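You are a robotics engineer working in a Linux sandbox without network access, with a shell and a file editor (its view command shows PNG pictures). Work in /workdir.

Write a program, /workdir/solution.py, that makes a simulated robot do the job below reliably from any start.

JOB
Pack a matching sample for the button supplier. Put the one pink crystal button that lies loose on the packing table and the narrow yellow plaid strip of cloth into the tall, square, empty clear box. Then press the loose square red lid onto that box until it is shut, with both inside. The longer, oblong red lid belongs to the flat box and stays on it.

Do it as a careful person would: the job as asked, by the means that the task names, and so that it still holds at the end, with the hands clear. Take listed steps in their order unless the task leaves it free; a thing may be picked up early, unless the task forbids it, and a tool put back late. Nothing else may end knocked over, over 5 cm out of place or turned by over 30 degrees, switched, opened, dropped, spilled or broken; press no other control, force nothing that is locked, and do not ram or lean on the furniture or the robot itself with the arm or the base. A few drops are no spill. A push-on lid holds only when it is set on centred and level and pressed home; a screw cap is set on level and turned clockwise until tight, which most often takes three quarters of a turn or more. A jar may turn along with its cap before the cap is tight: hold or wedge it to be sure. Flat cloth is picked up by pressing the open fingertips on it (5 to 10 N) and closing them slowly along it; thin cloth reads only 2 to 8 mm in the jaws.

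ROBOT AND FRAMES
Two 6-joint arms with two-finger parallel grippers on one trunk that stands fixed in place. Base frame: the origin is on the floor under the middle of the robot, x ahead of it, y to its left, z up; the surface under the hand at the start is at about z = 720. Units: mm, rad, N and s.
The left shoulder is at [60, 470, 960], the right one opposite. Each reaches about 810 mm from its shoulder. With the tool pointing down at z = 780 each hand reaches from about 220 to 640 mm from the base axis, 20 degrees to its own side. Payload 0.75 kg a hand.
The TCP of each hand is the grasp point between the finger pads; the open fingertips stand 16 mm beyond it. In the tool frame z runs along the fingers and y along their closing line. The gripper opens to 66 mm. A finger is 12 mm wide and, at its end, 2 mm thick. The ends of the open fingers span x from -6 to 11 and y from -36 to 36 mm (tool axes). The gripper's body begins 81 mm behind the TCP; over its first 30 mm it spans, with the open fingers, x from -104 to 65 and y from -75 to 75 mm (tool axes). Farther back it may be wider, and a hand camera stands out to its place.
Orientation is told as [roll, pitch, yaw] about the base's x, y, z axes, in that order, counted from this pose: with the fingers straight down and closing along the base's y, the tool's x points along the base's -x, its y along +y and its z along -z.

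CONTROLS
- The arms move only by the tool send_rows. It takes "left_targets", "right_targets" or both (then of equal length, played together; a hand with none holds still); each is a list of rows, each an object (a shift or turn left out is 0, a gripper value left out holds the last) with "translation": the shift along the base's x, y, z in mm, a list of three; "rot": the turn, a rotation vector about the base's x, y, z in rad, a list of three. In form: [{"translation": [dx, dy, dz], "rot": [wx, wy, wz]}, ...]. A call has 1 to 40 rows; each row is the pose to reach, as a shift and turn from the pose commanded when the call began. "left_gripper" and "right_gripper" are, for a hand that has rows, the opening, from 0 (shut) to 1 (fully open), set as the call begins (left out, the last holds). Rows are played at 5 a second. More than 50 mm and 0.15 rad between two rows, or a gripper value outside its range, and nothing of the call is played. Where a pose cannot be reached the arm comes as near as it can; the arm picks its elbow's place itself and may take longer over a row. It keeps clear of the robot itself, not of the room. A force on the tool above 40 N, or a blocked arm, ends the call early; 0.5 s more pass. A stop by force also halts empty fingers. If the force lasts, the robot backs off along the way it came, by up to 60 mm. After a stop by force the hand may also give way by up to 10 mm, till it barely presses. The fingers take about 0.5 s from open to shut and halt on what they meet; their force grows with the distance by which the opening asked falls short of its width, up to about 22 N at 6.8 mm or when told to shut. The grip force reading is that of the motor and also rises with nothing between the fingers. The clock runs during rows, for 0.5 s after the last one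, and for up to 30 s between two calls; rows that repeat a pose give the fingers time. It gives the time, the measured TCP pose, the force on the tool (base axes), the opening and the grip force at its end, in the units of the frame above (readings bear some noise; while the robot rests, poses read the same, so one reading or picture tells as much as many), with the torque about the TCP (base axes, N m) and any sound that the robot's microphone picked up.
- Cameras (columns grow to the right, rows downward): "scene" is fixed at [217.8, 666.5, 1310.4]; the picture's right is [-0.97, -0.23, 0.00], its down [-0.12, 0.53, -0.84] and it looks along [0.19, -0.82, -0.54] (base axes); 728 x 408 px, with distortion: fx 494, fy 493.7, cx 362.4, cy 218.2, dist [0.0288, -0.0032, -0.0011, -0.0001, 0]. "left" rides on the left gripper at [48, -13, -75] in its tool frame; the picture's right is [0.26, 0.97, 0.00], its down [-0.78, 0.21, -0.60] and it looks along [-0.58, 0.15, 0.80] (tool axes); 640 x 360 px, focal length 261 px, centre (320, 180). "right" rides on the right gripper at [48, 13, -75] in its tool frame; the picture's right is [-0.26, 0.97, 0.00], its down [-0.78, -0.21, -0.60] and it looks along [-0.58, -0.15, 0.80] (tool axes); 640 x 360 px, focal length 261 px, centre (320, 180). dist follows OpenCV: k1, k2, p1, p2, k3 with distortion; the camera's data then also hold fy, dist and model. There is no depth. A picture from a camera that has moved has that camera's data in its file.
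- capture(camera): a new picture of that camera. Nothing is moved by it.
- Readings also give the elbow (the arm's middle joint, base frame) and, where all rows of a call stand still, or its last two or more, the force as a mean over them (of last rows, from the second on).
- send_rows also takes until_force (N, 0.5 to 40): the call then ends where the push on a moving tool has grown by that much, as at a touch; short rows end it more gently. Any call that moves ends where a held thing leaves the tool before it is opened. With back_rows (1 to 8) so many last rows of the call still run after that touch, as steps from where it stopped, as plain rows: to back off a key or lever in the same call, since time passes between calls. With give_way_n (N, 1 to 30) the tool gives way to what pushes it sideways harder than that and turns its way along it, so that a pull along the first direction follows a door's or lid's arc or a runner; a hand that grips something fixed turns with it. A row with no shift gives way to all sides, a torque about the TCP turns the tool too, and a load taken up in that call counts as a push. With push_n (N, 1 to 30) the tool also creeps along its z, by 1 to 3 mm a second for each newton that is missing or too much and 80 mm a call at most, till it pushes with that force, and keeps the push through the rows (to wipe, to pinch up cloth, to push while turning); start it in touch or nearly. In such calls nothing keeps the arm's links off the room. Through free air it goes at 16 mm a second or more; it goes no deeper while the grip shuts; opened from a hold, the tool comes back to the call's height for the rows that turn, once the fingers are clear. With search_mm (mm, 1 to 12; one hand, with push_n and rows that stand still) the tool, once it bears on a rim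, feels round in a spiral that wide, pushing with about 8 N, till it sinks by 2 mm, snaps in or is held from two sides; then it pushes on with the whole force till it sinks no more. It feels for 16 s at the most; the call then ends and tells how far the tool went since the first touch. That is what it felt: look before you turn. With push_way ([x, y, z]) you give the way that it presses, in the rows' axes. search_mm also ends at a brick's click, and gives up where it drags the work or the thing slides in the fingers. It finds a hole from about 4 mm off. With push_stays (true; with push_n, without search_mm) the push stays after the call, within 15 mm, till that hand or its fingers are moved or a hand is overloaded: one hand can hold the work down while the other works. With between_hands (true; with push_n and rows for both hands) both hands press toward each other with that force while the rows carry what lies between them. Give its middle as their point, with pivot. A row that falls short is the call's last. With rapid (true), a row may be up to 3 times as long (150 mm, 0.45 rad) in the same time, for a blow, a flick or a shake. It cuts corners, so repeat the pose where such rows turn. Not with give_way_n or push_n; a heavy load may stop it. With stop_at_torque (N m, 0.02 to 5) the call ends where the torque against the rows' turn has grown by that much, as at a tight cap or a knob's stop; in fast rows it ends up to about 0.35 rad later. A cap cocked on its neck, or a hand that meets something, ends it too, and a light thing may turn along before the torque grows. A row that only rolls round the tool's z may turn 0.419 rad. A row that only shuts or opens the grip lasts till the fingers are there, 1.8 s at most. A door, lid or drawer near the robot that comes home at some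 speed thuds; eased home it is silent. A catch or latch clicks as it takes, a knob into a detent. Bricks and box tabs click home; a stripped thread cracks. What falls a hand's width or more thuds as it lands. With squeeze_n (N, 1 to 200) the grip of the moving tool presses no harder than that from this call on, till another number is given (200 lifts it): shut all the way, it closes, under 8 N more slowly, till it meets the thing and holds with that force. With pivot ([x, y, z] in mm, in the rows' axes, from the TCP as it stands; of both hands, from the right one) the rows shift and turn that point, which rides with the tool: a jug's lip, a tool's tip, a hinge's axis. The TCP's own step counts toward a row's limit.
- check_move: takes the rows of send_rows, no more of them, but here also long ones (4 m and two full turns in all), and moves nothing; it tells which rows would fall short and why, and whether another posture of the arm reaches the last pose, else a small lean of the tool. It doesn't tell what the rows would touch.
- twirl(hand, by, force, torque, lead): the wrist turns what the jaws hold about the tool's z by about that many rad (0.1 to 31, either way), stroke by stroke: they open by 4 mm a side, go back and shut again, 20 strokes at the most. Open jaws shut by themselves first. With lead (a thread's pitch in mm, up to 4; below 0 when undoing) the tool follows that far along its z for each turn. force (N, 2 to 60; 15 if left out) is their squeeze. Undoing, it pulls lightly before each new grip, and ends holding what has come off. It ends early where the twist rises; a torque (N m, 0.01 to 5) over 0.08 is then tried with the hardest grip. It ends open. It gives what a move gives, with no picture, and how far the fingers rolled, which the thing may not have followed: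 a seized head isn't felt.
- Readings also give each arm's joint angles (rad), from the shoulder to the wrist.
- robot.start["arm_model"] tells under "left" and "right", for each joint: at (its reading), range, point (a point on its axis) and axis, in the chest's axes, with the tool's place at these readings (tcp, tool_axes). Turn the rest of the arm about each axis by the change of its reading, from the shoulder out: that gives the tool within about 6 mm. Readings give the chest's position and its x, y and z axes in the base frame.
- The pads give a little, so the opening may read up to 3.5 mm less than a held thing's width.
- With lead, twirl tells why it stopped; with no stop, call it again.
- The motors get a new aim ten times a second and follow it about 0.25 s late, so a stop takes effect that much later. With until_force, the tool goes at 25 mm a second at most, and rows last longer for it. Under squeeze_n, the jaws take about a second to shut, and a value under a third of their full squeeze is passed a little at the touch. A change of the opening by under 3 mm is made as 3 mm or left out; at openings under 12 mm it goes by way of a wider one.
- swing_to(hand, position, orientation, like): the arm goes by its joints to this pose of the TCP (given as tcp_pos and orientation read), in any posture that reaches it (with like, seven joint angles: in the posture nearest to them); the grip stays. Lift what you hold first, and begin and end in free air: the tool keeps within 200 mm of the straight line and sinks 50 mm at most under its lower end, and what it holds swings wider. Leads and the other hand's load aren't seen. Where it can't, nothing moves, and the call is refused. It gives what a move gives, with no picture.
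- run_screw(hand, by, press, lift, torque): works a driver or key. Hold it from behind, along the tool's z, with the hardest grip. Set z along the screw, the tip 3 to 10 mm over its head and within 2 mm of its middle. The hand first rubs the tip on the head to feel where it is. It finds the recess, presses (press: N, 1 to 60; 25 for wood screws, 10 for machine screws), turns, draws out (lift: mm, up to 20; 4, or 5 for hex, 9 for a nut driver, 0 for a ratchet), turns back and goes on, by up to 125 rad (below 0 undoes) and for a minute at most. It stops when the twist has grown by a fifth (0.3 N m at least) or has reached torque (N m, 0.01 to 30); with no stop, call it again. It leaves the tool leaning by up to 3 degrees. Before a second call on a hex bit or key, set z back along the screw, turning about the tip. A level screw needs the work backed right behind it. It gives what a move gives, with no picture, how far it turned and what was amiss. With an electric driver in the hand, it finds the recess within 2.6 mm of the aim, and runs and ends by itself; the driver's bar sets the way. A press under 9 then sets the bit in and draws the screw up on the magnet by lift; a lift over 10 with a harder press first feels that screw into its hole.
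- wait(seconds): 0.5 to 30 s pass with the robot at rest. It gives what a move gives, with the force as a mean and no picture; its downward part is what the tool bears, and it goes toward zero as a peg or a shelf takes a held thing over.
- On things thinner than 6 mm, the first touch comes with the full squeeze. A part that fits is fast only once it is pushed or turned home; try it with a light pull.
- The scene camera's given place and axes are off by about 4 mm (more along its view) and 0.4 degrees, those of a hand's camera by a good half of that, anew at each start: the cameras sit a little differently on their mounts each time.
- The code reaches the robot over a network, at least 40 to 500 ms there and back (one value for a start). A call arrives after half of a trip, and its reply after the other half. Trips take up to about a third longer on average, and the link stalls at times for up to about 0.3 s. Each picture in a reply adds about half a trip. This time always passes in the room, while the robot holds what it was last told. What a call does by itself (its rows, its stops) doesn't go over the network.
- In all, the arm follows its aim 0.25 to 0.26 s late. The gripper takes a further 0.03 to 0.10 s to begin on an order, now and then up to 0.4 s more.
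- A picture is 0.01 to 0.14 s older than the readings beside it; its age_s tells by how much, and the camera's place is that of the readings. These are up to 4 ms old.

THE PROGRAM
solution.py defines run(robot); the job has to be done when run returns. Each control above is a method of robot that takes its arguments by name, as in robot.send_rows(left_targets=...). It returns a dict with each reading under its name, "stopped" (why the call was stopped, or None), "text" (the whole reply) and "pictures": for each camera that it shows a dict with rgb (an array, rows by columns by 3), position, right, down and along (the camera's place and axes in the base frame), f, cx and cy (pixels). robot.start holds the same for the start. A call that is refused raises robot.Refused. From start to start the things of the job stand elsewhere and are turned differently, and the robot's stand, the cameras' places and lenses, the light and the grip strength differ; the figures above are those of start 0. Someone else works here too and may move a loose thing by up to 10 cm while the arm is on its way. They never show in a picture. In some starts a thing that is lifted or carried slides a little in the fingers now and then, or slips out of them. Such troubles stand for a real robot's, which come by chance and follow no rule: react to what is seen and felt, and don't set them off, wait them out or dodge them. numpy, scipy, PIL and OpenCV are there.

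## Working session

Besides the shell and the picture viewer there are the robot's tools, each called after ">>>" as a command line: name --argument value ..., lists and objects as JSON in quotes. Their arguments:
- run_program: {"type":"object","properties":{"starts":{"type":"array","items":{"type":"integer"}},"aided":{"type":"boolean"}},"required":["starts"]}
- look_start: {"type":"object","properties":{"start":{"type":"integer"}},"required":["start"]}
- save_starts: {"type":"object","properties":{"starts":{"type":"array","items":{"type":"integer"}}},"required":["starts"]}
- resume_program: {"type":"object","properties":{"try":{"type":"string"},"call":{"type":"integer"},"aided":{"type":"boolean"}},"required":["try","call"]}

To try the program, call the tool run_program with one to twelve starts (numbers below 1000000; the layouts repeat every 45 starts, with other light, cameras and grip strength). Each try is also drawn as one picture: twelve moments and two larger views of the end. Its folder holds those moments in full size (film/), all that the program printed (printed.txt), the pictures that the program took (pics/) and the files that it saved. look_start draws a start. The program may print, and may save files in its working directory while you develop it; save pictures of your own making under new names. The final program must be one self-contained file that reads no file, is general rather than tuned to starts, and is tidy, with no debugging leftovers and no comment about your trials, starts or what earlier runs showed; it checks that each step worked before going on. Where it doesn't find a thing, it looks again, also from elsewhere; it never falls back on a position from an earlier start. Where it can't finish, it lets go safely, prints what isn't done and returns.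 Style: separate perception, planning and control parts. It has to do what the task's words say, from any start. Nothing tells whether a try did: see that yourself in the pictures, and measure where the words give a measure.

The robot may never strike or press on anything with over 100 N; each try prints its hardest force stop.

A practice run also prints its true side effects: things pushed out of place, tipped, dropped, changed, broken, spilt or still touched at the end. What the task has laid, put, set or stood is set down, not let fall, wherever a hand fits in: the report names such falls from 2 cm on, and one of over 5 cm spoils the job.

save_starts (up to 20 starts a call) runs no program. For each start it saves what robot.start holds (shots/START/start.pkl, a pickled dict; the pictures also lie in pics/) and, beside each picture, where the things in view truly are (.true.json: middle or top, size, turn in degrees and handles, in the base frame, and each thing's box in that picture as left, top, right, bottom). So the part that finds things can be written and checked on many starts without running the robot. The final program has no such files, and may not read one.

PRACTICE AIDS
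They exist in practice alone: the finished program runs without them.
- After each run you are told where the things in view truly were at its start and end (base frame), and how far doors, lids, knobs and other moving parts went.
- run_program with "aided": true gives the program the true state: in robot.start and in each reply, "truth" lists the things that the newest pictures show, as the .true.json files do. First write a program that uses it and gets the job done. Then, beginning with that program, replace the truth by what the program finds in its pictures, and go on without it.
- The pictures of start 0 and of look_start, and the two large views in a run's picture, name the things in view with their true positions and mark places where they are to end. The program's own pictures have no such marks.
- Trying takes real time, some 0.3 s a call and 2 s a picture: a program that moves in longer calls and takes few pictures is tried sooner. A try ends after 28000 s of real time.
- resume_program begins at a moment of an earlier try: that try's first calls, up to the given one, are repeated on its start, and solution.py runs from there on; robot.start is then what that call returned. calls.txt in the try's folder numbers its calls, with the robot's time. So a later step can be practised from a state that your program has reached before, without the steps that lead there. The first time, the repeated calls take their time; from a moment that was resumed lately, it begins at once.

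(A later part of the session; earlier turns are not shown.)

```bash
cd /workdir && cat src/b_see.py | head -c 29000
```

```text
# ======================================================================================
# Perception
# ======================================================================================

def rounded_ring(half_x, half_y, radius, z):
    angles = (np.arange(4)[:, None] + np.linspace(0, 1, 7)) * np.pi / 2
    corners = np.array([[1, 1], [-1, 1], [-1, -1], [1, -1]]) * [half_x - radius, half_y - radius]
    x, y = corners[:, :1] + radius * np.cos(angles), corners[:, 1:] + radius * np.sin(angles)
    return np.c_[x.ravel(), y.ravel(), np.full(x.size, z)]


def lid_hull(half_x, half_y, radius):
    profile = ((0.7, -8.6), (0.0, 5.6), (0.4, 7.0), (1.4, 8.1), (3.0, 8.6))
    return np.vstack([rounded_ring(half_x - inset, half_y - inset, radius - inset, z) for inset, z in profile])


def make_shape(parts, feature, contrast, symmetry, heights, freedom):
    rests = [upright(0, 0, TABLE + height, yaw) for height in heights for yaw in np.arange(0, symmetry - 1e-6, 7.5 * DEGREE)]
    return Shape(parts, np.vstack(parts), feature, contrast, symmetry, rests, freedom)


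def leaning_rests(hull):
    """The ways in which a square lid may lean on something or lie askew on the box."""
    rests = []
    for tilt, toward, yaw in product((20, 38, 55, 72), np.arange(0, 360, 30), np.arange(0, 90, 15)):
        attitude = turn(z=toward * DEGREE) @ turn(y=tilt * DEGREE) @ turn(z=yaw * DEGREE)
        heights = [-transform(attitude, hull)[:, 2].min()] + [BOX_HEIGHT] * (tilt < 45)
        rests += [shift(z=TABLE + height) @ attitude for height in heights]
    return rests


Shape = namedtuple("Shape", "parts hull feature contrast symmetry rests freedom")
BOX_FLANGE = np.vstack([rounded_ring(59, 59, 26.5, 91.8), rounded_ring(59, 59, 26.5, 89.8)])
BOX_BODY = np.vstack([rounded_ring(55, 55, 23, 89.8), rounded_ring(49.1, 49.1, 21.5, 1.5)])
SHAPES = {
    "lid": make_shape([lid_hull(62.3, 62.3, 28.6)], "red", 0.15, np.pi / 2, (13, 40, 70, 96), (14, 12)),
    "oblong lid": make_shape([lid_hull(84.8, 48.8, 29.4)], "red", 0.15, np.pi, [59.5], (1, 0.3)),
    "box": make_shape([BOX_FLANGE, BOX_BODY], "tint", 0.016, np.pi / 2, [0], (0.3, 0.1)),
}
LIDS = ("lid", "oblong lid")
LEANING = leaning_rests(SHAPES["lid"].hull)
Fit = namedtuple("Fit", "view information gradient support coverage surprise searched")


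def table_white(rgb):
    """The colour in which a camera shows the white table."""
    pixels = rgb.reshape(-1, 3)[::7].astype(np.float32)
    order = np.argsort(pixels.sum(axis=1))
    return np.median(pixels[order[int(0.8 * len(order)):int(0.95 * len(order))]], axis=0)


class Picture:
    """One picture: its lens, its colour features and the joint readings that belong to it."""

    def __init__(self, camera, data, joints, white):
        self.camera, self.joints = camera, joints
        self.focal = np.array([data["f"], data.get("fy", data["f"])])
        self.centre = np.array([data["cx"], data["cy"]]) - 0.5
        self.distortion = np.zeros(5) if data.get("dist") is None else np.array(data["dist"], float)
        colour = cv2.GaussianBlur(data["rgb"].astype(np.float32), (0, 0), 0.7) / white
        red, green, blue = cv2.split(colour)
        brightest, self.grey = colour.max(axis=2), colour.mean(axis=2)
        self.features = {
            "red": red - green,
            "tint": cv2.GaussianBlur(blue - red, (0, 0), 0.7),
            "pink": np.minimum(red - green, 2.5 * (blue - green)) / (brightest + 0.1),
            "yellow": (np.minimum(red, green) - blue - np.abs(red - 1.15 * green) / 2) / (brightest + 0.1),
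        }
        self.is_red = (red - np.maximum(green, blue)) > 0.35 * brightest + 0.03
        self.is_dark = (brightest < 0.36) & ~self.is_red
        self.red_patches = cv2.connectedComponents(self.is_red.astype(np.uint8))[1]
        self.is_plain = (brightest - colour.min(axis=2) < 0.17 * brightest) & (brightest > 0.42)
        self.is_smooth = np.abs(self.grey - cv2.blur(self.grey, (5, 5))) < 0.03
        self.is_burnt = (data["rgb"].min(axis=2) > 251).astype(np.float32)
        self.blind = {"red": self.is_dark.astype(np.float32), "tint": (~self.is_plain).astype(np.float32)}

    def take_dark_as_background(self):
        """For views in which no part of the robot can be in front of the lid."""
        self.blind["red"] = np.zeros_like(self.grey)

    def footprint(self, hull, view):
        """The pixels that a convex body covers, given its pose in the camera."""
        points, mask = transform(view, hull), np.zeros(self.grey.shape, np.uint8)
        if view[2, 3] > 40:
            corners = np.round(8 * np.clip(self.project(points), -3000, 3000)).astype(np.int32)
            cv2.fillConvexPoly(mask, cv2.convexHull(corners), 1, shift=3)
        return mask > 0

    def project(self, points):
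        """Pixels of points that are given in the camera's frame."""
        plane = points[..., :2] / np.maximum(points[..., 2:], 1.0)
        if self.distortion.any():
            k1, k2, p1, p2, k3 = self.distortion
            x, y = plane[..., 0], plane[..., 1]
            r2 = np.minimum(x * x + y * y, 2.0)
            gain = 1 + r2 * (k1 + r2 * (k2 + r2 * k3)) + 2 * (p1 * y + p2 * x)
            plane = np.stack([x * gain + p2 * r2, y * gain + p1 * r2], axis=-1)
        return plane * self.focal + self.centre

    def cast(self, camera, pixels, height):
        """Where the rays through these pixels meet a level plane."""
        plane = (np.reshape(pixels, (-1, 1, 2)) - self.centre) / self.focal
        plane = cv2.undistortPoints(plane, np.eye(3), self.distortion)[:, 0]
        rays = np.c_[plane, np.ones(len(plane))] @ camera[:3, :3].T
        return camera[:3, 3] + rays * (height - camera[2, 3]) / np.minimum(rays[:, 2:], -1e-3)

    def top_view(self, camera, image, middle, height, half, outside=0.0):
        """An image resampled onto a level square, one cell to the mm, with rows along x."""
        steps = np.arange(-half, half + 1.0)
        x, y = np.meshgrid(middle[0] + steps, middle[1] + steps, indexing="ij")
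        points = np.stack([x, y, np.full_like(x, height)], axis=-1)
        return sample(image, self.project(transform(invert(camera), points)), outside)


def sample(image, pixels, outside=0.0):
    return cv2.remap(image.astype(np.float32, copy=False), pixels.astype(np.float32), None,
                     cv2.INTER_LINEAR, borderMode=cv2.BORDER_CONSTANT, borderValue=outside)


def silhouette(picture, hull, view, count):
    """Points along a convex body's outline: on the body, in the picture, and outward normals."""
    seen = transform(view, hull)
    pixels = picture.project(seen)
    first = cv2.convexHull(pixels.astype(np.float32), returnPoints=False)[:, 0]
    second = np.roll(first, -1)
    sides = pixels[second] - pixels[first]
    lengths = np.hypot(*sides.T) + 1e-9
    ends = np.cumsum(lengths)
    along = np.arange(count) * ends[-1] / count
    k = np.searchsorted(ends, along, "right")
    share = 1 - (ends[k] - along) / lengths[k]
    depth = np.maximum(seen[:, 2], 1.0)
    share = share * depth[first[k]] / (share * depth[first[k]] + (1 - share) * depth[second[k]])
    points = hull[first[k]] + share[:, None] * (hull[second[k]] - hull[first[k]])
    normals = sides[k, ::-1] * [1, -1] / lengths[k, None]
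    return points, picture.project(transform(view, points)), normals


def beyond(ring, pixels):
    """How far pixels lie outside a silhouette."""
    _, rim, normals = ring
    return (pixels @ normals.T - np.sum(rim * normals, axis=1)).max(axis=1)


def outline(picture, shape, view, cover):
    """The silhouette of a shape made of convex parts, less where tabs may hang or another body covers it."""
    rings = [silhouette(picture, part, view, 40 + 120 // len(shape.parts)) for part in shape.parts]
    points, pixels, normals = (np.vstack(column) for column in zip(*rings))
    keep = np.all([beyond(ring, pixels) > -0.05 for ring in rings], axis=0)
    if shape.feature == "red":
        keep &= (points[:, 2] > 0) | (np.abs(points[:, :2]).min(axis=1) > LID_TAB)
    if cover is not None:
        keep &= beyond(silhouette(picture, *cover, 40), pixels) > 5 * picture.focal[0] / view[2, 3]
    return points[keep], pixels[keep], normals[keep]


def outline_score(picture, shape, pixels, normals, gap):
    """How well each row of pixels runs along the edge of the shape's colour; 1 is best."""
    inner, outer = pixels - gap * normals, pixels + gap * normals
    feature, blind = picture.features[shape.feature], picture.blind[shape.feature]
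    inside = sample(feature, inner)
    score = np.clip((inside - sample(feature, outer)) / shape.contrast, -1, 1)
    if shape.feature == "red":
        score = np.where(inside > shape.contrast, np.maximum(score, 0.25), -1)
    return np.where(sample(blind, inner, 1) + sample(blind, outer, 1) > 0.3, 0.1, score).mean(axis=1)


def find_edges(picture, shape, pixels, normals, reach):
    """For each outline point: was an edge found, is it hidden, and how far out does it lie."""
    def across(image):
        return np.mean([sample(image, lines + k * beside) for k in range(-2, 3)], axis=0)

    steps = np.arange(-reach - 1.5, reach + 1.6, 0.5)
    lines = pixels[:, None] + steps[:, None] * normals[:, None]
    beside = 1.5 * normals[:, None, ::-1] * [1, -1]
    values = across(picture.features[shape.feature])
    blind = cv2.dilate(sample(picture.blind[shape.feature], lines, 1), np.ones((1, 11))) > 0.3
    drop, hidden = values[:, :-4] - values[:, 4:], blind[:, blind.shape[1] // 2]
    if shape.feature == "red":
        hidden = hidden | (values.min(axis=1) > shape.contrast) & (values[:, -1] > 0.5 * values[:, 0])
    else:
        grey = across(picture.grey)
        lighter = grey[:, :-4] - grey[:, 4:]
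        drop += 0.2 * np.maximum(lighter * (grey[:, 4:] < 0.8), -lighter * (grey[:, 4:] > 0.55))
        hidden = hidden | (sample(picture.is_burnt, lines).mean(axis=1) > 0.8)
    drop = np.where(blind[:, 2:-2], 0, drop)
    steps, before, peak, after = steps[3:-3], drop[:, :-2], drop[:, 1:-1], drop[:, 2:]
    is_peak = (peak > 0.5 * shape.contrast) & (peak >= np.maximum(before, after)) & (np.minimum(before, after) > 0)
    best = np.argmax(is_peak * np.sqrt(np.abs(peak)) * np.exp(-0.5 * (steps / reach) ** 2), axis=1)
    found, before, peak, after = (table[np.arange(len(best)), best] for table in (is_peak, before, peak, after))
    offset = steps[best] + 0.25 * (before - after) / np.minimum(before - 2 * peak + after, -1e-6)
    return found & ~hidden, hidden, offset


def pixel_slopes(picture, view, points):
    """How the pixels of a shape's points move with a twist of the shape."""
    seen = transform(view, points)
    depth = np.maximum(seen[:, 2], 1.0)[:, None, None]
    by_shift = np.concatenate([np.broadcast_to(np.eye(2), (len(seen), 2, 2)), -seen[:, :2, None] / depth], axis=2)
    by_shift = by_shift * picture.focal[:, None] / depth @ view[:3, :3]
    return np.concatenate([by_shift, np.cross(points[:, None], by_shift)], axis=2)


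def coarse_offset(picture, shape, view, spread, ring):
    """The shift in the picture, within the uncertainty, that lays the outline on its edges."""
    points, pixels, normals = (column[::2] for column in ring)
    slopes = pixel_slopes(picture, view, points)
    common = slopes.mean(axis=0)
    scatter = common @ spread @ common.T + np.eye(2)
    warp = np.sqrt(np.einsum("nij,jk,nik->n", slopes - common, spread, slopes - common).mean())
    gap = float(np.clip(warp, 2, 6))
    radius = min(3.5 * np.sqrt(np.linalg.eigvalsh(scatter)[-1]), 90)
    offsets = np.reshape(np.meshgrid(*2 * [np.linspace(-radius, radius, 2 * int(radius / gap * 1.5) + 1)]), (2, -1)).T
    unlikely = np.einsum("ni,ij,nj->n", offsets, np.linalg.inv(scatter), offsets)
    scores = outline_score(picture, shape, pixels + offsets[:, None], normals, gap) - 0.005 * unlikely
    return offsets[np.argmax(scores)], gap, radius


def fit_outline(picture, shape, view, spread, cover):
    """Lays a shape on its edges, given its expected pose in the camera and that pose's covariance.

    cover(error) gives the hull and view of a body that overlaps the shape, or None.
    """
    if view[2, 3] < 40 or np.abs(view[:2, 3]).max() > 2 * view[2, 3]:
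        return None
    tolerance = max(0.9 if shape.feature == "red" else 1.3, 0.8 * picture.focal[0] / np.linalg.norm(view[:3, 3]))
    error = np.zeros(6)
    ring = outline(picture, shape, view, cover(error))
    if len(ring[0]) < 30:
        return None
    offset, gap, radius = coarse_offset(picture, shape, view, spread, ring)
    for reach in np.ceil(np.array([2 * gap, 2 * gap, 1.5 * gap, gap, 2, 2]) * max(1, tolerance / 1.5)):
        current = view @ from_twist(error)
        points, pixels, normals = outline(picture, shape, current, cover(error))
        if len(points) < 15:
            return None
        found, hidden, distance = find_edges(picture, shape, pixels + offset, normals, reach)
        if found.sum() < 15:
            return None
        slopes = np.einsum("ni,nij->nj", normals, pixel_slopes(picture, current, points))[found]
        misses = distance[found]
        distance = misses + normals[found] @ offset
        for _ in range(4):
            weights = 0.12 / (0.5 * tolerance) ** 2 / (1 + (misses / max(reach / 4, 0.5 * tolerance)) ** 2)
            information, gradient = slopes.T * weights @ slopes, slopes.T * weights @ distance
            step = np.linalg.solve(np.eye(6) + spread @ information, spread @ gradient - error)
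            misses = distance - slopes @ step
        error, offset = error + step, np.zeros(2)
    good = np.sum(np.abs(misses) < tolerance)
    return Fit(current, information, gradient, good / np.sum(~hidden), good / len(hidden),
               error @ np.linalg.solve(spread, error), radius > 20 * tolerance)


def is_sound(fit):
    """The farther a fit lies from what was expected, the more of its outline must be seen."""
    return (fit is not None and fit.support > 0.58 + 0.012 * fit.surprise + 0.12 * fit.searched
            and fit.coverage > 0.25 + 0.2 * fit.searched)


def red_areas(picture, covered):
    """How much red a footprint covers, how much else it covers, and how much adjoining red it leaves bare."""
    patches = picture.red_patches[covered & (picture.blind["red"] == 0)]
    red = np.count_nonzero(patches)
    adjoining = np.bincount(picture.red_patches.ravel())[np.unique(patches[patches > 0])].sum()
    return red, len(patches) - red, adjoining - red


def sweep(picture, camera, shape, rests):
    """Moves a shape over the table in each resting pose; yields the best matches with their scores."""
    cell, to_camera = 72.0, invert(camera)
    grid = np.array([(x, y, 0.0) for x, y in product(np.arange(-34, 35, 4), repeat=2)]) @ camera[:3, :3]
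    for x, y in product(*(np.arange(low + cell / 2, high + cell / 2, cell) for low, high in WORK_AREA)):
        for height in {round(rest[2, 3] / 15) for rest in rests}:
            middle = transform(to_camera, [x, y, 15 * height + shape.hull[:, 2].mean()])
            if middle[2] < 100 or np.any(np.abs(picture.project(middle) - picture.centre) > picture.centre + 30):
                continue
            offsets = grid
            if shape.feature == "red":
                offsets = grid[sample(picture.is_red, picture.project(middle + grid[None]))[0] > 0.5]
            for rest in rests:
                if len(offsets) and round(rest[2, 3] / 15) == height:
                    view = to_camera @ shift(x, y) @ rest
                    points, _, normals = silhouette(picture, shape.hull, view, 48)
                    pixels = picture.project(transform(view, points) + offsets[:, None])
                    scores = outline_score(picture, shape, pixels, normals, max(2.0, 3.0 * picture.focal[0] / middle[2]))
                    if scores.max() > 0.4:
                        yield scores.max(), camera @ shift(*offsets[np.argmax(scores)]) @ view


def distinct(matches):
    """The poses of scored matches, best first, without those that are much like a better one."""
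    poses = []
    for _, pose in sorted(matches, key=lambda match: -match[0]):
        if not any(np.linalg.norm(pose[:3, 3] - other[:3, 3]) < 25 and pose[:3, 2] @ other[:3, 2] > 0.96 for other in poses):
            poses.append(pose)
            yield pose


class World:
    """A Kalman filter over the joint offsets, the cameras' mounts and the poses of the things."""

    CAMERAS = ("left", "right", "scene")
    BLOCKS = ("left joints", "right joints", "jitter") + CAMERAS + tuple(SHAPES)

    def __init__(self, start, chains, joints):
        self.chains, self.state, self.holder = chains, {"jitter": np.eye(4)}, {}
        self.covariance = np.zeros((6 * len(self.BLOCKS),) * 2)
        self.last_joints, self.lid_may_lean = dict(joints), False
        for side in SIDES:
            self.state[side + " joints"] = np.zeros(6)
            self._reset(side + " joints", np.array([1.2, 1.5, 1.5, 2.5, 2.5, 2.5]) * DEGREE)
        for camera in self.CAMERAS:
            data = start["pictures"][camera]
            pose = from_axes([data["right"], data["down"], data["along"]], data["position"])
            if camera in SIDES:
                pose = invert(chains[camera].hand(joints[camera])) @ pose
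            self.state[camera] = pose
            self._reset(camera, np.repeat([1.7, 0.25 * DEGREE] if camera in SIDES else [5, 0.4 * DEGREE], 3))

    def _span(self, block):
        first = 6 * self.BLOCKS.index(block)
        return slice(first, first + 6)

    def _reset(self, block, deviations):
        span = self._span(block)
        self.covariance[span, :] = self.covariance[:, span] = 0
        self.covariance[span, span] = np.diag(np.square(deviations))

    def _locate(self, name, joints, state):
        """The pose of a camera or thing, and its twist in the base frame for each filter entry."""
        pose, slopes = state[name], np.zeros((6, len(self.covariance)))
        side = name if name in SIDES else self.holder.get(name)
        if side:
            hand, slopes[:, self._span(side + " joints")] = self.chains[side].chain(
                joints[side] + state[side + " joints"])
            pose = hand @ pose
        slopes[:, self._span(name)] = adjoint(pose)
        if name in self.CAMERAS:
            pose = pose @ state["jitter"]
            slopes[:, self._span("jitter")] = adjoint(pose)
        return pose, slopes

    def _view(self, picture, name, state):
        camera, camera_slopes = self._locate(picture.camera, picture.joints, state)
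        thing, thing_slopes = self._locate(name, picture.joints, state)
        return invert(camera) @ thing, adjoint(invert(thing)) @ (thing_slopes - camera_slopes)

    def _corrected(self, change):
        return {block: value + change[self._span(block)] if value.ndim == 1
                else value @ from_twist(change[self._span(block)]) for block, value in self.state.items()}

    def snapshot(self):
        return dict(self.state), dict(self.holder), self.covariance.copy()

    def restore(self, snapshot):
        self.state, self.holder, self.covariance = (part.copy() for part in snapshot)

    def offsets(self, side):
        return self.state[side + " joints"]

    def knows(self, name):
        return name in self.state

    def pose(self, name):
        """A thing's pose: in the base frame, or in the frame of the hand that holds it."""
        return self.state[name]

    def camera(self, picture):
        return self._locate(picture.camera, picture.joints, self.state)[0]

    def put(self, name, pose, across, height, tilt, yaw, holder=None):
        """Starts a thing's estimate afresh, with these standard deviations."""
        self.state[name], self.holder[name] = pose, holder
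        self._reset(name, [across, across, height, tilt * DEGREE, tilt * DEGREE, yaw * DEGREE])

    def loosen(self, name):
        """Allows for a nudge to a thing that stands on the table."""
        if self.knows(name):
            self.put(name, self.state[name], 5, 0.5, 0.2, 3)

    def settle_lid(self):
        """A lid that seems low and nearly level lies flat on the table: on its back, or on its tabs."""
        lid = self.state["lid"]
        if lid[2, 3] < TABLE + 32 and tilt_of(lid) < 15 * DEGREE:
            height = np.clip(lid[2, 3], TABLE + LID_ON_BACK, TABLE + LID_ON_TABS)
            self.put("lid", upright(*lid[:2, 3], height, yaw_of(lid)), 8, 5, 1.5, 4)

    def forget(self, name):
        self.state.pop(name, None)
        self.holder.pop(name, None)

    def begin(self, picture):
        """Allows for the sag that changes with the posture and for each picture's own error."""
        for side in SIDES:
            travel = np.abs(picture.joints[side] - self.last_joints[side]).max()
            span = self._span(side + " joints")
            self.covariance[span, span] += np.eye(6) * travel * (0.12 * DEGREE) ** 2
        self.last_joints = picture.joints
        self.state["jitter"] = np.eye(4)
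        self._reset("jitter", np.repeat([1.0, 0.15 * DEGREE], 3))

    def match(self, picture, name):
        def cover(error):
            if not self.knows(neighbour):
                return None
            change = self.covariance @ slopes.T @ np.linalg.solve(spread, error)
            return SHAPES[neighbour].hull, self._view(picture, neighbour, self._corrected(change))[0]

        view, slopes = self._view(picture, name, self.state)
        spread, neighbour = slopes @ self.covariance @ slopes.T, dict(zip(LIDS, LIDS[::-1])).get(name)
        return fit_outline(picture, SHAPES[name], view, spread, cover)

    def absorb(self, picture, name, fit):
        change = np.zeros(len(self.covariance))
        for _ in range(3):
            view, slopes = self._view(picture, name, self._corrected(change))
            miss = to_twist(invert(fit.view) @ view) - slopes @ change
            link = self.covariance @ slopes.T
            gain = link @ np.linalg.inv(np.eye(6) + fit.information @ slopes @ link)
            change = gain @ (fit.gradient - fit.information @ miss)
        self.state = self._corrected(change)
        covariance = self.covariance - gain @ fit.information @ link.T
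        self.covariance = (covariance + covariance.T) / 2

    def footprint(self, picture, name):
        return picture.footprint(SHAPES[name].hull, self._view(picture, name, self.state)[0])

    def bare_red(self, picture):
        """The share of the red at the lids that their estimates do not account for."""
        covered = [self.footprint(picture, name) for name in LIDS if self.knows(name)]
        red, _, bare = red_areas(picture, np.any(covered, axis=0))
        return bare / max(red + bare, 1)

    def track(self, picture, name, coverage=0.0):
        """Refines a thing's pose from a picture; False if it does not show where expected."""
        fit = self.match(picture, name) if self.knows(name) else None
        if not is_sound(fit) or fit.coverage < coverage or name == "oblong lid" and fit.support < 0.9:
            return False
        saved = self.snapshot()
        self.absorb(picture, name, fit)
        if name in LIDS and not self.holder.get("lid") and self.bare_red(picture) > 0.11:
            self.restore(saved)
            return False
        return True

    def glimpsed(self, picture, name):
        """Whether the little that a picture can show of a thing's outline is where it should be."""
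        fit = self.match(picture, name)
        return fit is not None and fit.support > 0.85 and fit.surprise < 10

    def candidates(self, picture, name):
        """Rough poses, best first, at which a thing may stand in a picture."""
        camera, shape = self.camera(picture), SHAPES[name]
        rests = shape.rests + LEANING * (name == "lid" and self.lid_may_lean)
        found = islice(distinct(sweep(picture, camera, shape, rests)), 12 if len(rests) < 100 else 18)
        return [pose for pose in found if name != "box" or looks_empty(picture, camera, pose)]

    def assume(self, name, pose):
        """Starts a thing's estimate from a rough pose, keeping to the side that was called its front."""
        if self.knows(name) and not self.holder[name]:
            step = SHAPES[name].symmetry
            pose = pose @ turn(z=step * round((yaw_of(self.pose(name)) - yaw_of(pose)) / step))
        self.put(name, pose, 15, *SHAPES[name].freedom, 6)

    def _try_pose(self, picture, name, pose):
        """Where a thing would be found from a rough pose, and its fit; the filter stays as it is."""
        saved = self.snapshot()
        for lid in LIDS:
            self.forget(lid)
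        self.assume(name, pose)
        fit = self.match(picture, name)
        if fit is not None:
            self.absorb(picture, name, fit)
            pose = self.pose(name)
        self.restore(saved)
        return pose, fit

    def _trials(self, picture, name):
        """The poses at which a thing may stand in a picture, each with its fit."""
        for pose in self.candidates(picture, name):
            for _ in range(3):
                pose, fit = self._try_pose(picture, name, pose)
                if fit is None or fit.support > 0.9 and fit.coverage > 0.7:
                    break
            if fit is not None:
                yield pose, fit

    def _box_guesses(self, picture):
        """A box that shows plainly but does not stand on the table means that the filter is too sure of itself."""
        trials = list(self._trials(picture, "box"))
        surprise = min([fit.surprise for _, fit in trials if fit.coverage > 0.8], default=0)
        if surprise > 10:
            self.covariance *= surprise
            trials = list(self._trials(picture, "box"))
        return [{"box": pose} for pose, fit in sorted(trials, key=lambda trial: -trial[1].coverage) if is_sound(fit)]

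    def _lid_guesses(self, picture):
        """Both lids are sought together, as either can hide or mimic the other: the pair must fill the red."""
        lids, oblongs = ([({name: pose}, picture.footprint(SHAPES[name].hull, fit.view), fit.coverage - 0.01 * fit.surprise)
                          for pose, fit in self._trials(picture, name) if is_sound(fit) or name != "lid"] for name in LIDS)
        if self.knows("oblong lid"):
            oblongs.append(({}, self.footprint(picture, "oblong lid"), 1.0))
        guesses = []
        for (lid, covered, edges), (oblong, also_covered, more_edges) in product(lids, [*oblongs, ({}, False, 0.0)]):
            red, other, bare = red_areas(picture, covered | also_covered)
            guesses.append(((red - other / 2 - bare) * (1 + 0.6 * edges + 0.1 * more_edges), {**lid, **oblong}))
        return [guess for _, guess in sorted(guesses, key=lambda guess: -guess[0])]

    def find(self, picture, name):
        """Searches a whole picture for the lid or the box and starts its estimate anew; False if it is not there."""
        guesses = self._lid_guesses(picture) if name == "lid" else self._box_guesses(picture)
        saved = self.snapshot()
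        for guess in guesses[:3]:
            for thing, pose in guess.items():
                self.assume(thing, pose)
            if self.track(picture, name, coverage=0.45):
                if "oblong lid" in guess:
                    self.track(picture, "oblong lid")
                return True
            self.restore(saved)
        return False


def looks_empty(picture, camera, box):
    """Tells the box from the clear tubs that are full of buttons."""
    steps = np.linspace(-42, 42, 22)
    floor = np.array([[(x, y, z) for x, y in product(steps, steps)] for z in (5.0, 50.0)])
    pixels = picture.project(transform(invert(camera) @ box, floor))
    packed = (picture.features["yellow"] > 0.1) | (picture.features["pink"] > 0.1)
    counted = sample(~(picture.is_dark | picture.is_red | packed), pixels) > 0.9
    return counted.any() and sample(picture.is_plain & picture.is_smooth, pixels)[counted].mean() > 0.6


def coloured_patches(picture, camera, mask, height):
    """The middle and area of each patch of a mask that lies in the work area, on a level plane."""
    for contour in cv2.findContours(mask.astype(np.uint8), cv2.RETR_EXTERNAL, cv2.CHAIN_APPROX_NONE)[0]:
        if len(contour) < 6:
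            continue
        outline = picture.cast(camera, cv2.convexHull(contour).astype(float), height)
        moments = cv2.moments(outline[:, :2].astype(np.float32))
        if moments["m00"] > 1:
            middle = np.array([moments["m10"] / moments["m00"], moments["m01"] / moments["m00"], height])
            if all(low < value < high for value, (low, high) in zip(middle, WORK_AREA)):
                yield middle, moments["m00"]


def find_red(picture, camera):
    """The middles of the red patches that are large enough to hold a lid, largest first."""
    patches = sorted(coloured_patches(picture, camera, picture.is_red, TABLE + 60), key=lambda patch: -patch[1])
    return [middle for middle, area in patches if area > 2000]


def f
```

```bash
cd /workdir && cat src/b_see.py | tail -c +28990; cat src/c_plan.py
```

```text
00]


def find_button(picture, camera, expected=None, height=TABLE + 2.6):
    """The middle of the pink button that lies by itself on a smooth ground, or None."""
    pink, best = picture.features["pink"] > 0.13, (0.83, None)
    ignored = picture.is_dark | picture.is_red | (picture.features["yellow"] > 0.1)
    counted = cv2.dilate(ignored.astype(np.uint8), np.ones((5, 5))) == 0
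    radius = np.hypot(*np.mgrid[-40:41, -40:41])
    for middle, area in coloured_patches(picture, camera, pink, height):
        if 55 < area < 260:
            around = (radius > 13) & (radius < 40) & (picture.top_view(camera, counted, middle, height, 40) > 0.9)
            if around.sum() > 1200:
                smooth = picture.top_view(camera, picture.is_smooth & ~pink, middle, height, 40)
                score = smooth[around].mean() - 0.08 * abs(np.log(area / 130))
                if expected is not None and np.linalg.norm(middle - expected) < 60:
                    score += 0.3
                if score > best[0]:
                    best = score, middle
    return best[1]


Strip = namedtuple("Strip", "middle points depth")


def find_strip(picture, camera, height=TABLE + 1):
    """The yellow plaid strip: its middle, its points, and a map of their distance from its edge."""
    yellow = picture.features["yellow"]
    joined = cv2.morphologyEx((yellow > 0.2).astype(np.uint8), cv2.MORPH_CLOSE, np.ones((5, 5)))
    disc, half, best = cv2.getStructuringElement(cv2.MORPH_ELLIPSE, (13, 13)), 85, (200, None)
    for middle, area in coloured_patches(picture, camera, joined, height):
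        if not 120 < area < 7000:
            continue
        colour, plain, smooth = (picture.top_view(camera, image, middle, height, half)
                                 for image in (yellow, picture.is_plain, picture.is_smooth))
        cloth = cv2.morphologyEx((colour > 0.2).astype(np.uint8), cv2.MORPH_CLOSE, disc) & (plain < 0.5)
        labels = cv2.connectedComponents(cv2.dilate(cloth, disc))[1] * cloth
        if not labels.any():
            continue
        cloth = (labels == np.bincount(labels[labels > 0]).argmax()).astype(np.uint8)
        around = cv2.dilate(cloth, disc, iterations=3) > cv2.dilate(cloth, disc)
        merit = np.percentile(colour[cloth > 0], 75) + 0.4 * np.mean((plain * smooth)[around])
        if best[0] < cloth.sum() < 3000 and merit > 0.47:
            cells = np.argwhere(cloth)[::5]
            points = np.c_[cells - half, np.zeros(len(cells))] + middle
            best = cloth.sum(), Strip(middle, points, cv2.distanceTransform(cloth, cv2.DIST_L2, 5))
    return best[1]


# ======================================================================================
# Planning
# ======================================================================================

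Prism = namedtuple("Prism", "pose half_x half_y radius top")
PLATFORM = Prism(shift(-328), 500, 900, 1, 835)
LONGEST_STRETCH = 577.0
TRAVEL_HEIGHT = TABLE + 135
HANDY_PLACE = (320.0, 0.0)
AIM = np.array([0.0, -0.27, 0.963])


def outline_distance(prism, points):
    """How far points lie outside a prism's outline, seen from above."""
    local = np.abs(transform(invert(prism.pose), points)[..., :2])
    beyond = local - [prism.half_x - prism.radius, prism.half_y - prism.radius]
    return np.linalg.norm(np.maximum(beyond, 0), axis=-1) + np.minimum(beyond.max(axis=-1), 0) - prism.radius


def hand_points(opening):
    """Points on the fingers, the rail and the cameras, in the hand's frame."""
    sections = ((0, -5, 5, 2), (-16, -10, 9, 8), (-40, -19, 17, 15), (-66, -30, 26, 25), (-96, -26, 20, 26))
    points = [(x, sign * (opening / 2 + y), z) for z, back, front, thick in sections
              for x, y, sign in product((back, front), (0, thick), (1, -1))]
    points += product((-35, 25), (-76, -38, 0, 38, 76), (-96, -116))
    points += product((40, 62), (-25, 0, 25), (-89, -110))
    points += product((-116, -90, -60), (-22, 22), (-113, -156))
    return np.array(points, float)


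def hand_pose(position, yaw, lean=0.0, toward=0.0):
    """Fingers down and turned by yaw, then leant so that they point a little toward a bearing."""
    return shift(*position) @ turn(lean * np.sin(toward), -lean * np.cos(toward)) @ turn(z=yaw) @ DOWN


def backed_off(pose, distance):
    return pose @ shift(z=-distance)


def edge_grip(edge, flip, out, height, lean=0.0, along=0.0):
    """The hand astride one of the four edges of a square thing, in that thing's frame."""
    return turn(z=edge * np.pi / 2) @ shift(along, out, height) @ turn(y=-lean) @ turn(z=flip * np.pi) @ DOWN


def room_needed(grasp, opening):
    """Points, low enough to meet the box, that the hand passes on its way into a grasp."""
    points = np.vstack([transform(backed_off(grasp, back), hand_points(opening)) for back in (0, 45)])
    return points[points[:, 2] < TABLE + BOX_HEIGHT + 7]


def box_prism(box):
    return Prism(box, 62, 62, 27, TABLE + BOX_HEIGHT + 8)


class Planner:
    """Chooses hand poses and the box's path from the estimates; it moves nothing."""

    def __init__(self, chains, world):
        self.chains, self.world = chains, world

    def obstacles(self, *names):
        sizes = {"box": (60, 60, 26, BOX_HEIGHT), "lid": (63, 63, 28, 17), "oblong lid": (86, 50, 29, 10)}
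        prisms = []
        for name in names or sizes:
            if self.world.knows(name) and not self.world.holder[name]:
                pose, (*outline, height) = self.world.pose(name), sizes[name]
                prisms.append(Prism(upright(*pose[:3, 3], yaw_of(pose)), *outline, pose[2, 3] + height))
        return prisms

    def clearance(self, pose, opening, obstacles):
        points = transform(pose, hand_points(opening))
        return min(np.maximum(outline_distance(prism, points), points[:, 2] - prism.top).min()
                   for prism in [PLATFORM, *obstacles])

    def may_fit(self, side, pose, opening, obstacles, margin):
        return 200 < self.chains[side].stretch(pose) < LONGEST_STRETCH and self.clearance(pose, opening, obstacles) > margin

    def fits(self, side, pose, opening=66, obstacles=(), margin=5):
        return self.may_fit(side, pose, opening, obstacles, margin) and self.chains[side].posture(pose) is not None

    def nearer_side(self, point):
        return min(SIDES, key=lambda side: self.chains[side].range_to(point))

    def parking(self, side):
        return hand_pose([290, 400 if side == "left" else -400, 1000], 0.0)

    def waiting(self, side, height):
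        """Where a laden hand keeps out of the other one's way: low over the table."""
        point = [320, 300 if side == "left" else -220, height]
        return hand_pose(point, self.chains[side].bearing(point))

    def eased(self, side, pose):
        """The pose, leant outward as little as brings it into reach."""
        bearing = self.chains[side].bearing(pose[:3, 3])
        for lean in np.arange(0, 50, 4) * DEGREE:
            leant = placed_at(turn(lean * np.sin(bearing), -lean * np.cos(bearing)) @ pose, pose[:3, 3])
            if self.chains[side].stretch(leant) < LONGEST_STRETCH:
                break
        return leant

    def aimed(self, side, target, distance, attitude):
        """The hand, in this attitude, placed so that its camera sees a point clear of the fingers."""
        mount = self.world.pose(side)
        return placed_at(attitude, target - attitude[:3, :3] @ transform(mount, AIM * distance))

    def viewpoint(self, side, target, distance=300, roll=0.0, sway=0.0):
        """A reachable pose from which the hand's camera looks down on a point, or None."""
        bearing = self.chains[side].bearing(target)
        for lean, share, farther in product(np.arange(0, 50, 8) * DEGREE, (1, 0.6, 0), (0, 50)):
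            attitude = turn(sway * np.cos(bearing), sway * np.sin(bearing)) @ hand_pose(
                [0, 0, 0], bearing + share * roll, lean, bearing)
            pose = self.aimed(side, target, distance + farther, attitude)
            if pose[2, 3] > TRAVEL_HEIGHT - 10 and self.fits(side, pose, 66, self.obstacles(), 25):
                return pose
        return None

    def lookout(self, side, box):
        """A viewpoint on the box that leaves the other hand room to work over it, or None."""
        target = box[:3, 3] + [0, 0, 75]
        inward = -np.sign(self.chains[side].shoulder[1]) * np.pi / 2
        room = [Prism(box, 185, 185, 185, 2000)]
        for distance, lean, share in product((390, 440, 490), np.array([24, 32, 40]) * DEGREE, (0.3, 0.7, 1, 0)):
            toward = inward + share * (self.chains[side].bearing(target) - inward)
            pose = self.aimed(side, target, distance, hand_pose([0, 0, 0], toward, lean, toward))
            if pose[2, 3] > TRAVEL_HEIGHT and self.fits(side, pose, 66, room, 5):
                return pose
        return None

    def _first_grasp(self, options, opening):
        """Of (cost, side, pose) options at the table, the cheapest; at need one that the box is in the way of."""
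        rooms = (self.obstacles(), 14), (self.obstacles(), 8), (self.obstacles("lid", "oblong lid"), 6)
        for (obstacles, margin), (_, side, pose) in product(rooms, sorted(options, key=lambda option: option[0])):
            if all(self.fits(side, backed_off(pose, back), opening, obstacles, margin) for back in (0, 45)):
                return side, pose
        return None, None

    def _leans(self, side, point):
        """(lean, bearing) pairs: upright, or leant outward, toward the robot or away from the box."""
        bearings = [self.chains[side].bearing(point), np.pi]
        if self.world.knows("box"):
            bearings.append(np.arctan2(*(self.world.pose("box")[:2, 3] - point[:2])[::-1]))
        return [(0.0, 0.0), *product(np.array([10, 18, 26, 34, 42]) * DEGREE, bearings)]

    def button_grasp(self, button, strip, opening):
        options = []
        for side in SIDES:
            bearing = self.chains[side].bearing(button)
            for (lean, toward), yaw in product(self._leans(side, button), np.arange(-12, 12) * 15 * DEGREE):
                pose = hand_pose(button, yaw, lean, toward)
                if abs(pose[2, 1]) > 0.06:
                    continue
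                pose = pose @ shift(x=1.5 + np.clip(14 * pose[2, 0], -4, 4))
                pose[2, 3] = TABLE + 5 * abs(pose[2, 0])
                cost = lean / DEGREE + 4 * abs(wrap(yaw - bearing)) + 0.05 * self.chains[side].range_to(button)
                if strip is not None:
                    local = np.abs(transform(invert(pose), strip.points))
                    cost += 2 * np.sum((local[:, 0] < 7) & (local[:, 1] < opening / 2 + 5))
                options.append((cost, side, pose))
        return self._first_grasp(options, opening)

    def strip_grasp(self, strip, opening):
        """Both fingertips on the cloth, closing along it, where it will hang shortest."""
        half = len(strip.depth) // 2
        spots = strip.points[:, :2] - strip.middle[:2] + half
        hang = np.linalg.norm(spots[:, None] - spots, axis=2).max(axis=1)
        steps = np.linspace(-1, 1, 9)[:, None] * (opening / 2 + 2)
        options = []
        for yaw in np.arange(-24, 24) * 7.5 * DEGREE:
            lines = spots[:, None] + steps * [-np.sin(yaw), np.cos(yaw)]
            depth = np.minimum(sample(strip.depth, lines[..., ::-1]), 6)
            merit = depth.min(axis=1) + depth.mean(axis=1) - 0.15 * hang
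            spot = strip.points[np.argmax(merit)]
            for side, lean in product(SIDES, np.array([0, 10, -10, 20, -20, 32, -32]) * DEGREE):
                pose = hand_pose([*spot[:2], TABLE + 5 * abs(np.sin(lean))], yaw, lean, yaw)
                roll = wrap(yaw - self.chains[side].bearing(spot))
                cost = -8 * merit.max() + abs(lean) / DEGREE + 3 * abs(roll) + 0.05 * self.chains[side].range_to(spot)
                options.append((cost, side, pose))
        return self._first_grasp(options, opening)

    def release_pose(self, side, box, hand, height):
        """The upright hand inside the box, turned as little as may be from how it is, or None."""
        bearing = self.chains[side].bearing(box[:3, 3])
        wanted = bearing + np.clip(wrap(yaw_of(hand @ invert(DOWN)) - bearing), -1.2, 1.2)
        yaws = yaw_of(box) + np.arange(8) * np.pi / 4
        for yaw in sorted(yaws, key=lambda yaw: abs(wrap(yaw - wanted))):
            pose = hand_pose([*box[:2, 3], TABLE + height], yaw)
            if self.fits(side, pose, 36, self.obstacles("lid", "oblong lid")):
                return pose
        return None

    def box_route(self, box, home, cost, obstacles, loose):
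        """Poses along a free path to the spot of least cost, or None.

        The back of the table is cluttered, so there the path keeps in front of where the box has stood.
        """
        cells = np.stack(np.meshgrid(np.arange(240, 730, 5.0), np.arange(-220, 330, 5.0), indexing="ij"), axis=-1)
        cells = np.concatenate([cells, np.zeros_like(cells[..., :1])], axis=-1)
        attitude = turn(z=yaw_of(box))
        rim = transform(attitude, rounded_ring(62, 62, 27, 0))[::2]
        x, y = cells[..., 0], cells[..., 1]
        room = 40 + np.max([400 - x, *(at[0, 3] - x - 0.6 * np.abs(at[1, 3] - y) for at in (box, home))], axis=0)
        for prism in obstacles:
            room = np.minimum(room, outline_distance(prism, cells[..., None, :] + rim).min(axis=-1))
        space = room.copy()
        if len(loose):
            gaps = outline_distance(box_prism(attitude), loose - cells[..., None, :]).min(axis=-1)
            room, space = np.minimum(room, gaps + 5), np.minimum(space, gaps - 25)

        def least_room(starts, ends):
            lines = starts[:, None] + np.linspace(0, 1, 40)[:, None] * (ends - starts)[:, None]
            return sample(room, (lines[..., 1::-1] - cells[0, 0, 1::-1]) / 5).min(axis=1)

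        start = box[None, :3, 3] * [1, 1, 0]
        needed = min(10.0, least_room(start, start)[0] - 1)
        spots = cells.reshape(-1, 3)
        costs = cost(spots) + 8 * np.maximum(14 - space.ravel(), 0) + np.where(room.ravel() > 2, 0, np.inf)
        corners = np.vstack([start, cells[::5, ::5].reshape(-1, 3)])
        corners = corners[least_room(np.broadcast_to(start, corners.shape), corners) > needed]
        for index in np.argsort(costs)[:300]:
            goal = spots[index]
            free = corners[least_room(corners, np.broadcast_to(goal, corners.shape)) > min(needed, room.flat[index] - 1)]
            if np.isfinite(costs[index]) and len(free):
                corner = free[np.argmin(np.linalg.norm(free - start, axis=1) * 1.01 + np.linalg.norm(free - goal, axis=1))]
                legs = [np.linspace(a, b, int(np.linalg.norm(b - a) / 12) + 2)[1:] for a, b in ((start[0], corner), (corner, goal))]
                return [placed_at(box, [x, y, TABLE]) for x, y, _ in np.vstack([start, *legs])]
        return None

    def slide_grip(self, route, height, opening, obstacles):
        """The arm and edge grip that slide the box farthest along a route, and the part they cover."""
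        travelled = np.cumsum([0] + [flat_distance(a, b) for a, b in zip(route, route[1:])])
        styles = [(lean * DEGREE, 0) for lean in (0, 18, -18, 28, -28, 36, -36)]
        styles += [(sign * 45 * DEGREE, -sign * along) for sign, along in product((1, -1), (0, 15))]
        options = []
        for side, edge, flip, (lean, along) in product(SIDES, range(4), range(2), styles):
            grip = edge_grip(edge, flip, BOX_WALL, height(lean), lean, along)
            count = 0
            while count < len(route) and self.may_fit(side, route[count] @ grip, opening, obstacles, 8):
                count += 1
            if count > 1:
                stretch = max(self.chains[side].stretch(route[k] @ grip) for k in (0, count - 1))
                merit = travelled[count - 1] + 40 * (count == len(route)) - 30 * lean ** 2 - 0.2 * max(stretch - 540, 0)
                options.append((merit - 2 * (flip != (lean < 0)), side, grip, count))
        for _, side, grip, count in sorted(options, key=lambda option: -option[0]):
            poses = [backed_off(route[k] @ grip, back) for k, back in product((0, count - 1), (0, 45))]
            poses += [pose @ grip for pose in route[4:count - 1:4]]
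            postures = [self.chains[side].posture(pose) for pose in poses]
            if all(joints is not None for joints in postures) and np.ptp([joints[5] for joints in postures]) < 2:
                return side, grip, route[:count]
        return None, None, None

    def lid_path(self, side, box, lid_in_hand, hand):
        """Hand poses that hook the tilted lid over a corner of the box, draw it across and level it."""
        to_hand = invert(lid_in_hand)
        bearing = self.chains[side].bearing(box[:3, 3])
        options = []
        for quarter, corner in product(range(4), product((1, -1), repeat=2)):
            low = np.array([*corner, 0]) / np.sqrt(2)
            if low @ to_hand[:3, 3] < 15:
                continue
            frame = box @ turn(z=quarter * np.pi / 2)
            stages = ((13, 137, 15), (13, 112, 15), (-9, 112, 15), (-13, 103, 8), (-17, 95, 1), (-19, 91, 0))
            lids = [frame @ shift(*(low * out + [0, 0, z])) @ turn(*np.cross([0, 0, tilt * DEGREE], low))
                    for out, z, tilt in stages]
            outward = -(frame[:3, :3] @ low)[:2] @ [np.cos(bearing), np.sin(bearing)]
            stretch = self.chains[side].stretch(lids[-1] @ to_hand)
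            swing = np.linalg.norm(step_between(hand, lids[0] @ to_hand)[3:])
            options.append((0.02 * max(stretch - 520, 0) - outward + 0.15 * min(swing, 1), [lid @ to_hand for lid in lids]))
        for _, poses in sorted(options, key=lambda option: option[0]):
            if all(self.fits(side, poses[k], 22) for k in (0, 1, -1)):
                return poses
        return None

    def lid_grip(self, lid, box, opening, failed):
        """The hand and rim grip that suit the lid as it lies and, if may be, also serve to set it on.

        The lid may tip under a finger, so a grip that closes along the direction of a failed one comes last.
        """
        around = self.obstacles("oblong lid", "box")
        under = [prism for prism in around if outline_distance(prism, lid[:3, 3]) < 0 and prism.top > lid[2, 3] - 30]
        for likeness, lean in product((0.7, 2), np.array([0, 18, 30, 42]) * DEGREE):
            options = []
            for side, edge, flip, sign in product(SIDES, range(4), range(2), {lean, -lean}):
                grip = edge_grip(edge, flip, LID_RIM, LID_RECESS + 5 * np.sin(lean), sign)
                grasp = lid @ grip
                if (grasp[2, 2] < -0.62 and abs(grasp[:3, 1] @ failed) < likeness
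                        and transform(grasp, hand_points(opening))[:, 2].min() > TABLE + 3
                        and all(self.fits(side, backed_off(grasp, back), opening, around, -1) for back in (0, 45))):
                    pressed = transform(lid, grip[:3, 3] * 0.8)
                    cost = min([max(outline_distance(prism, pressed), -10) for prism in under], default=0)
                    cost += 3 * max(8 - self.clearance(grasp, opening, around), 0) * (not under)
                    path = self.lid_path(side, box, invert(grip), grasp)
                    roll = 100 if path is None else self.chains[side].posture(path[0])[5] - self.chains[side].posture(grasp)[5]
                    options.append((cost + abs(roll) + 0.05 * self.chains[side].stretch(grasp), side, grip))
            if options:
                return min(options, key=lambda option: option[0])[1:]
        return None, None

    def offering(self, side):
        """The level hand, midway between the arms, that holds the lid out to the other one."""
        inward = -np.sign(self.chains[side].shoulder[1]) * np.pi / 2
        return hand_pose([390, 0, TABLE + 280], 0.0, np.pi / 2, inward)

    def taking_grip(self, lid_in_giver):
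        """The rim grip that faces the giving hand across the lid, in the lid's frame."""
        giver = invert(lid_in_giver)
        facing = giver @ turn(x=np.pi)
        grips = [edge_grip(edge, flip, LID_RIM, LID_RECESS) for edge, flip in product(range(4), range(2))]
        return min(grips, key=lambda grip: np.linalg.norm(step_between(facing, grip) * np.repeat([1, 100], 3)))

    def off_the_way(self, points):
        """How far points lie from the line between the box and the place that both hands reach best."""
        way = np.linspace(self.world.pose("box")[:2, 3], HANDY_PLACE, 20)
        return np.linalg.norm(way - points[:, None, :2], axis=2).min()

    def free_spot(self, side, hand, load, loose):
        """A hand pose that sets a load, given in the hand's frame, on the bare table and out of the box's way."""
        options, rim = [], rounded_ring(62, 62, 28, 0)
        for x, y, quarter in product(np.arange(250, 520, 15), np.arange(-240, 320, 20), range(-1, 3)):
            spot = upright(x, y, TABLE, yaw_of(hand @ load) + quarter * np.pi / 2)
            room = min(outline_distance(prism, transform(spot, rim)).min() for prism in [PLATFORM, *self.obstacles()])
            if room > 12 and (y > -160 or x < 380) and np.all(np.linalg.norm(loose - spot[:3, 3], axis=1) > 70):
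                pose, aside = spot @ invert(load), min(self.off_the_way(spot[None, :3, 3]), 210)
                options.append((flat_distance(pose, hand) + 40 * abs(quarter) - 4 * min(room, 35) - 2 * aside, side, pose))
        return self._first_grasp(options, 33)[1]
```

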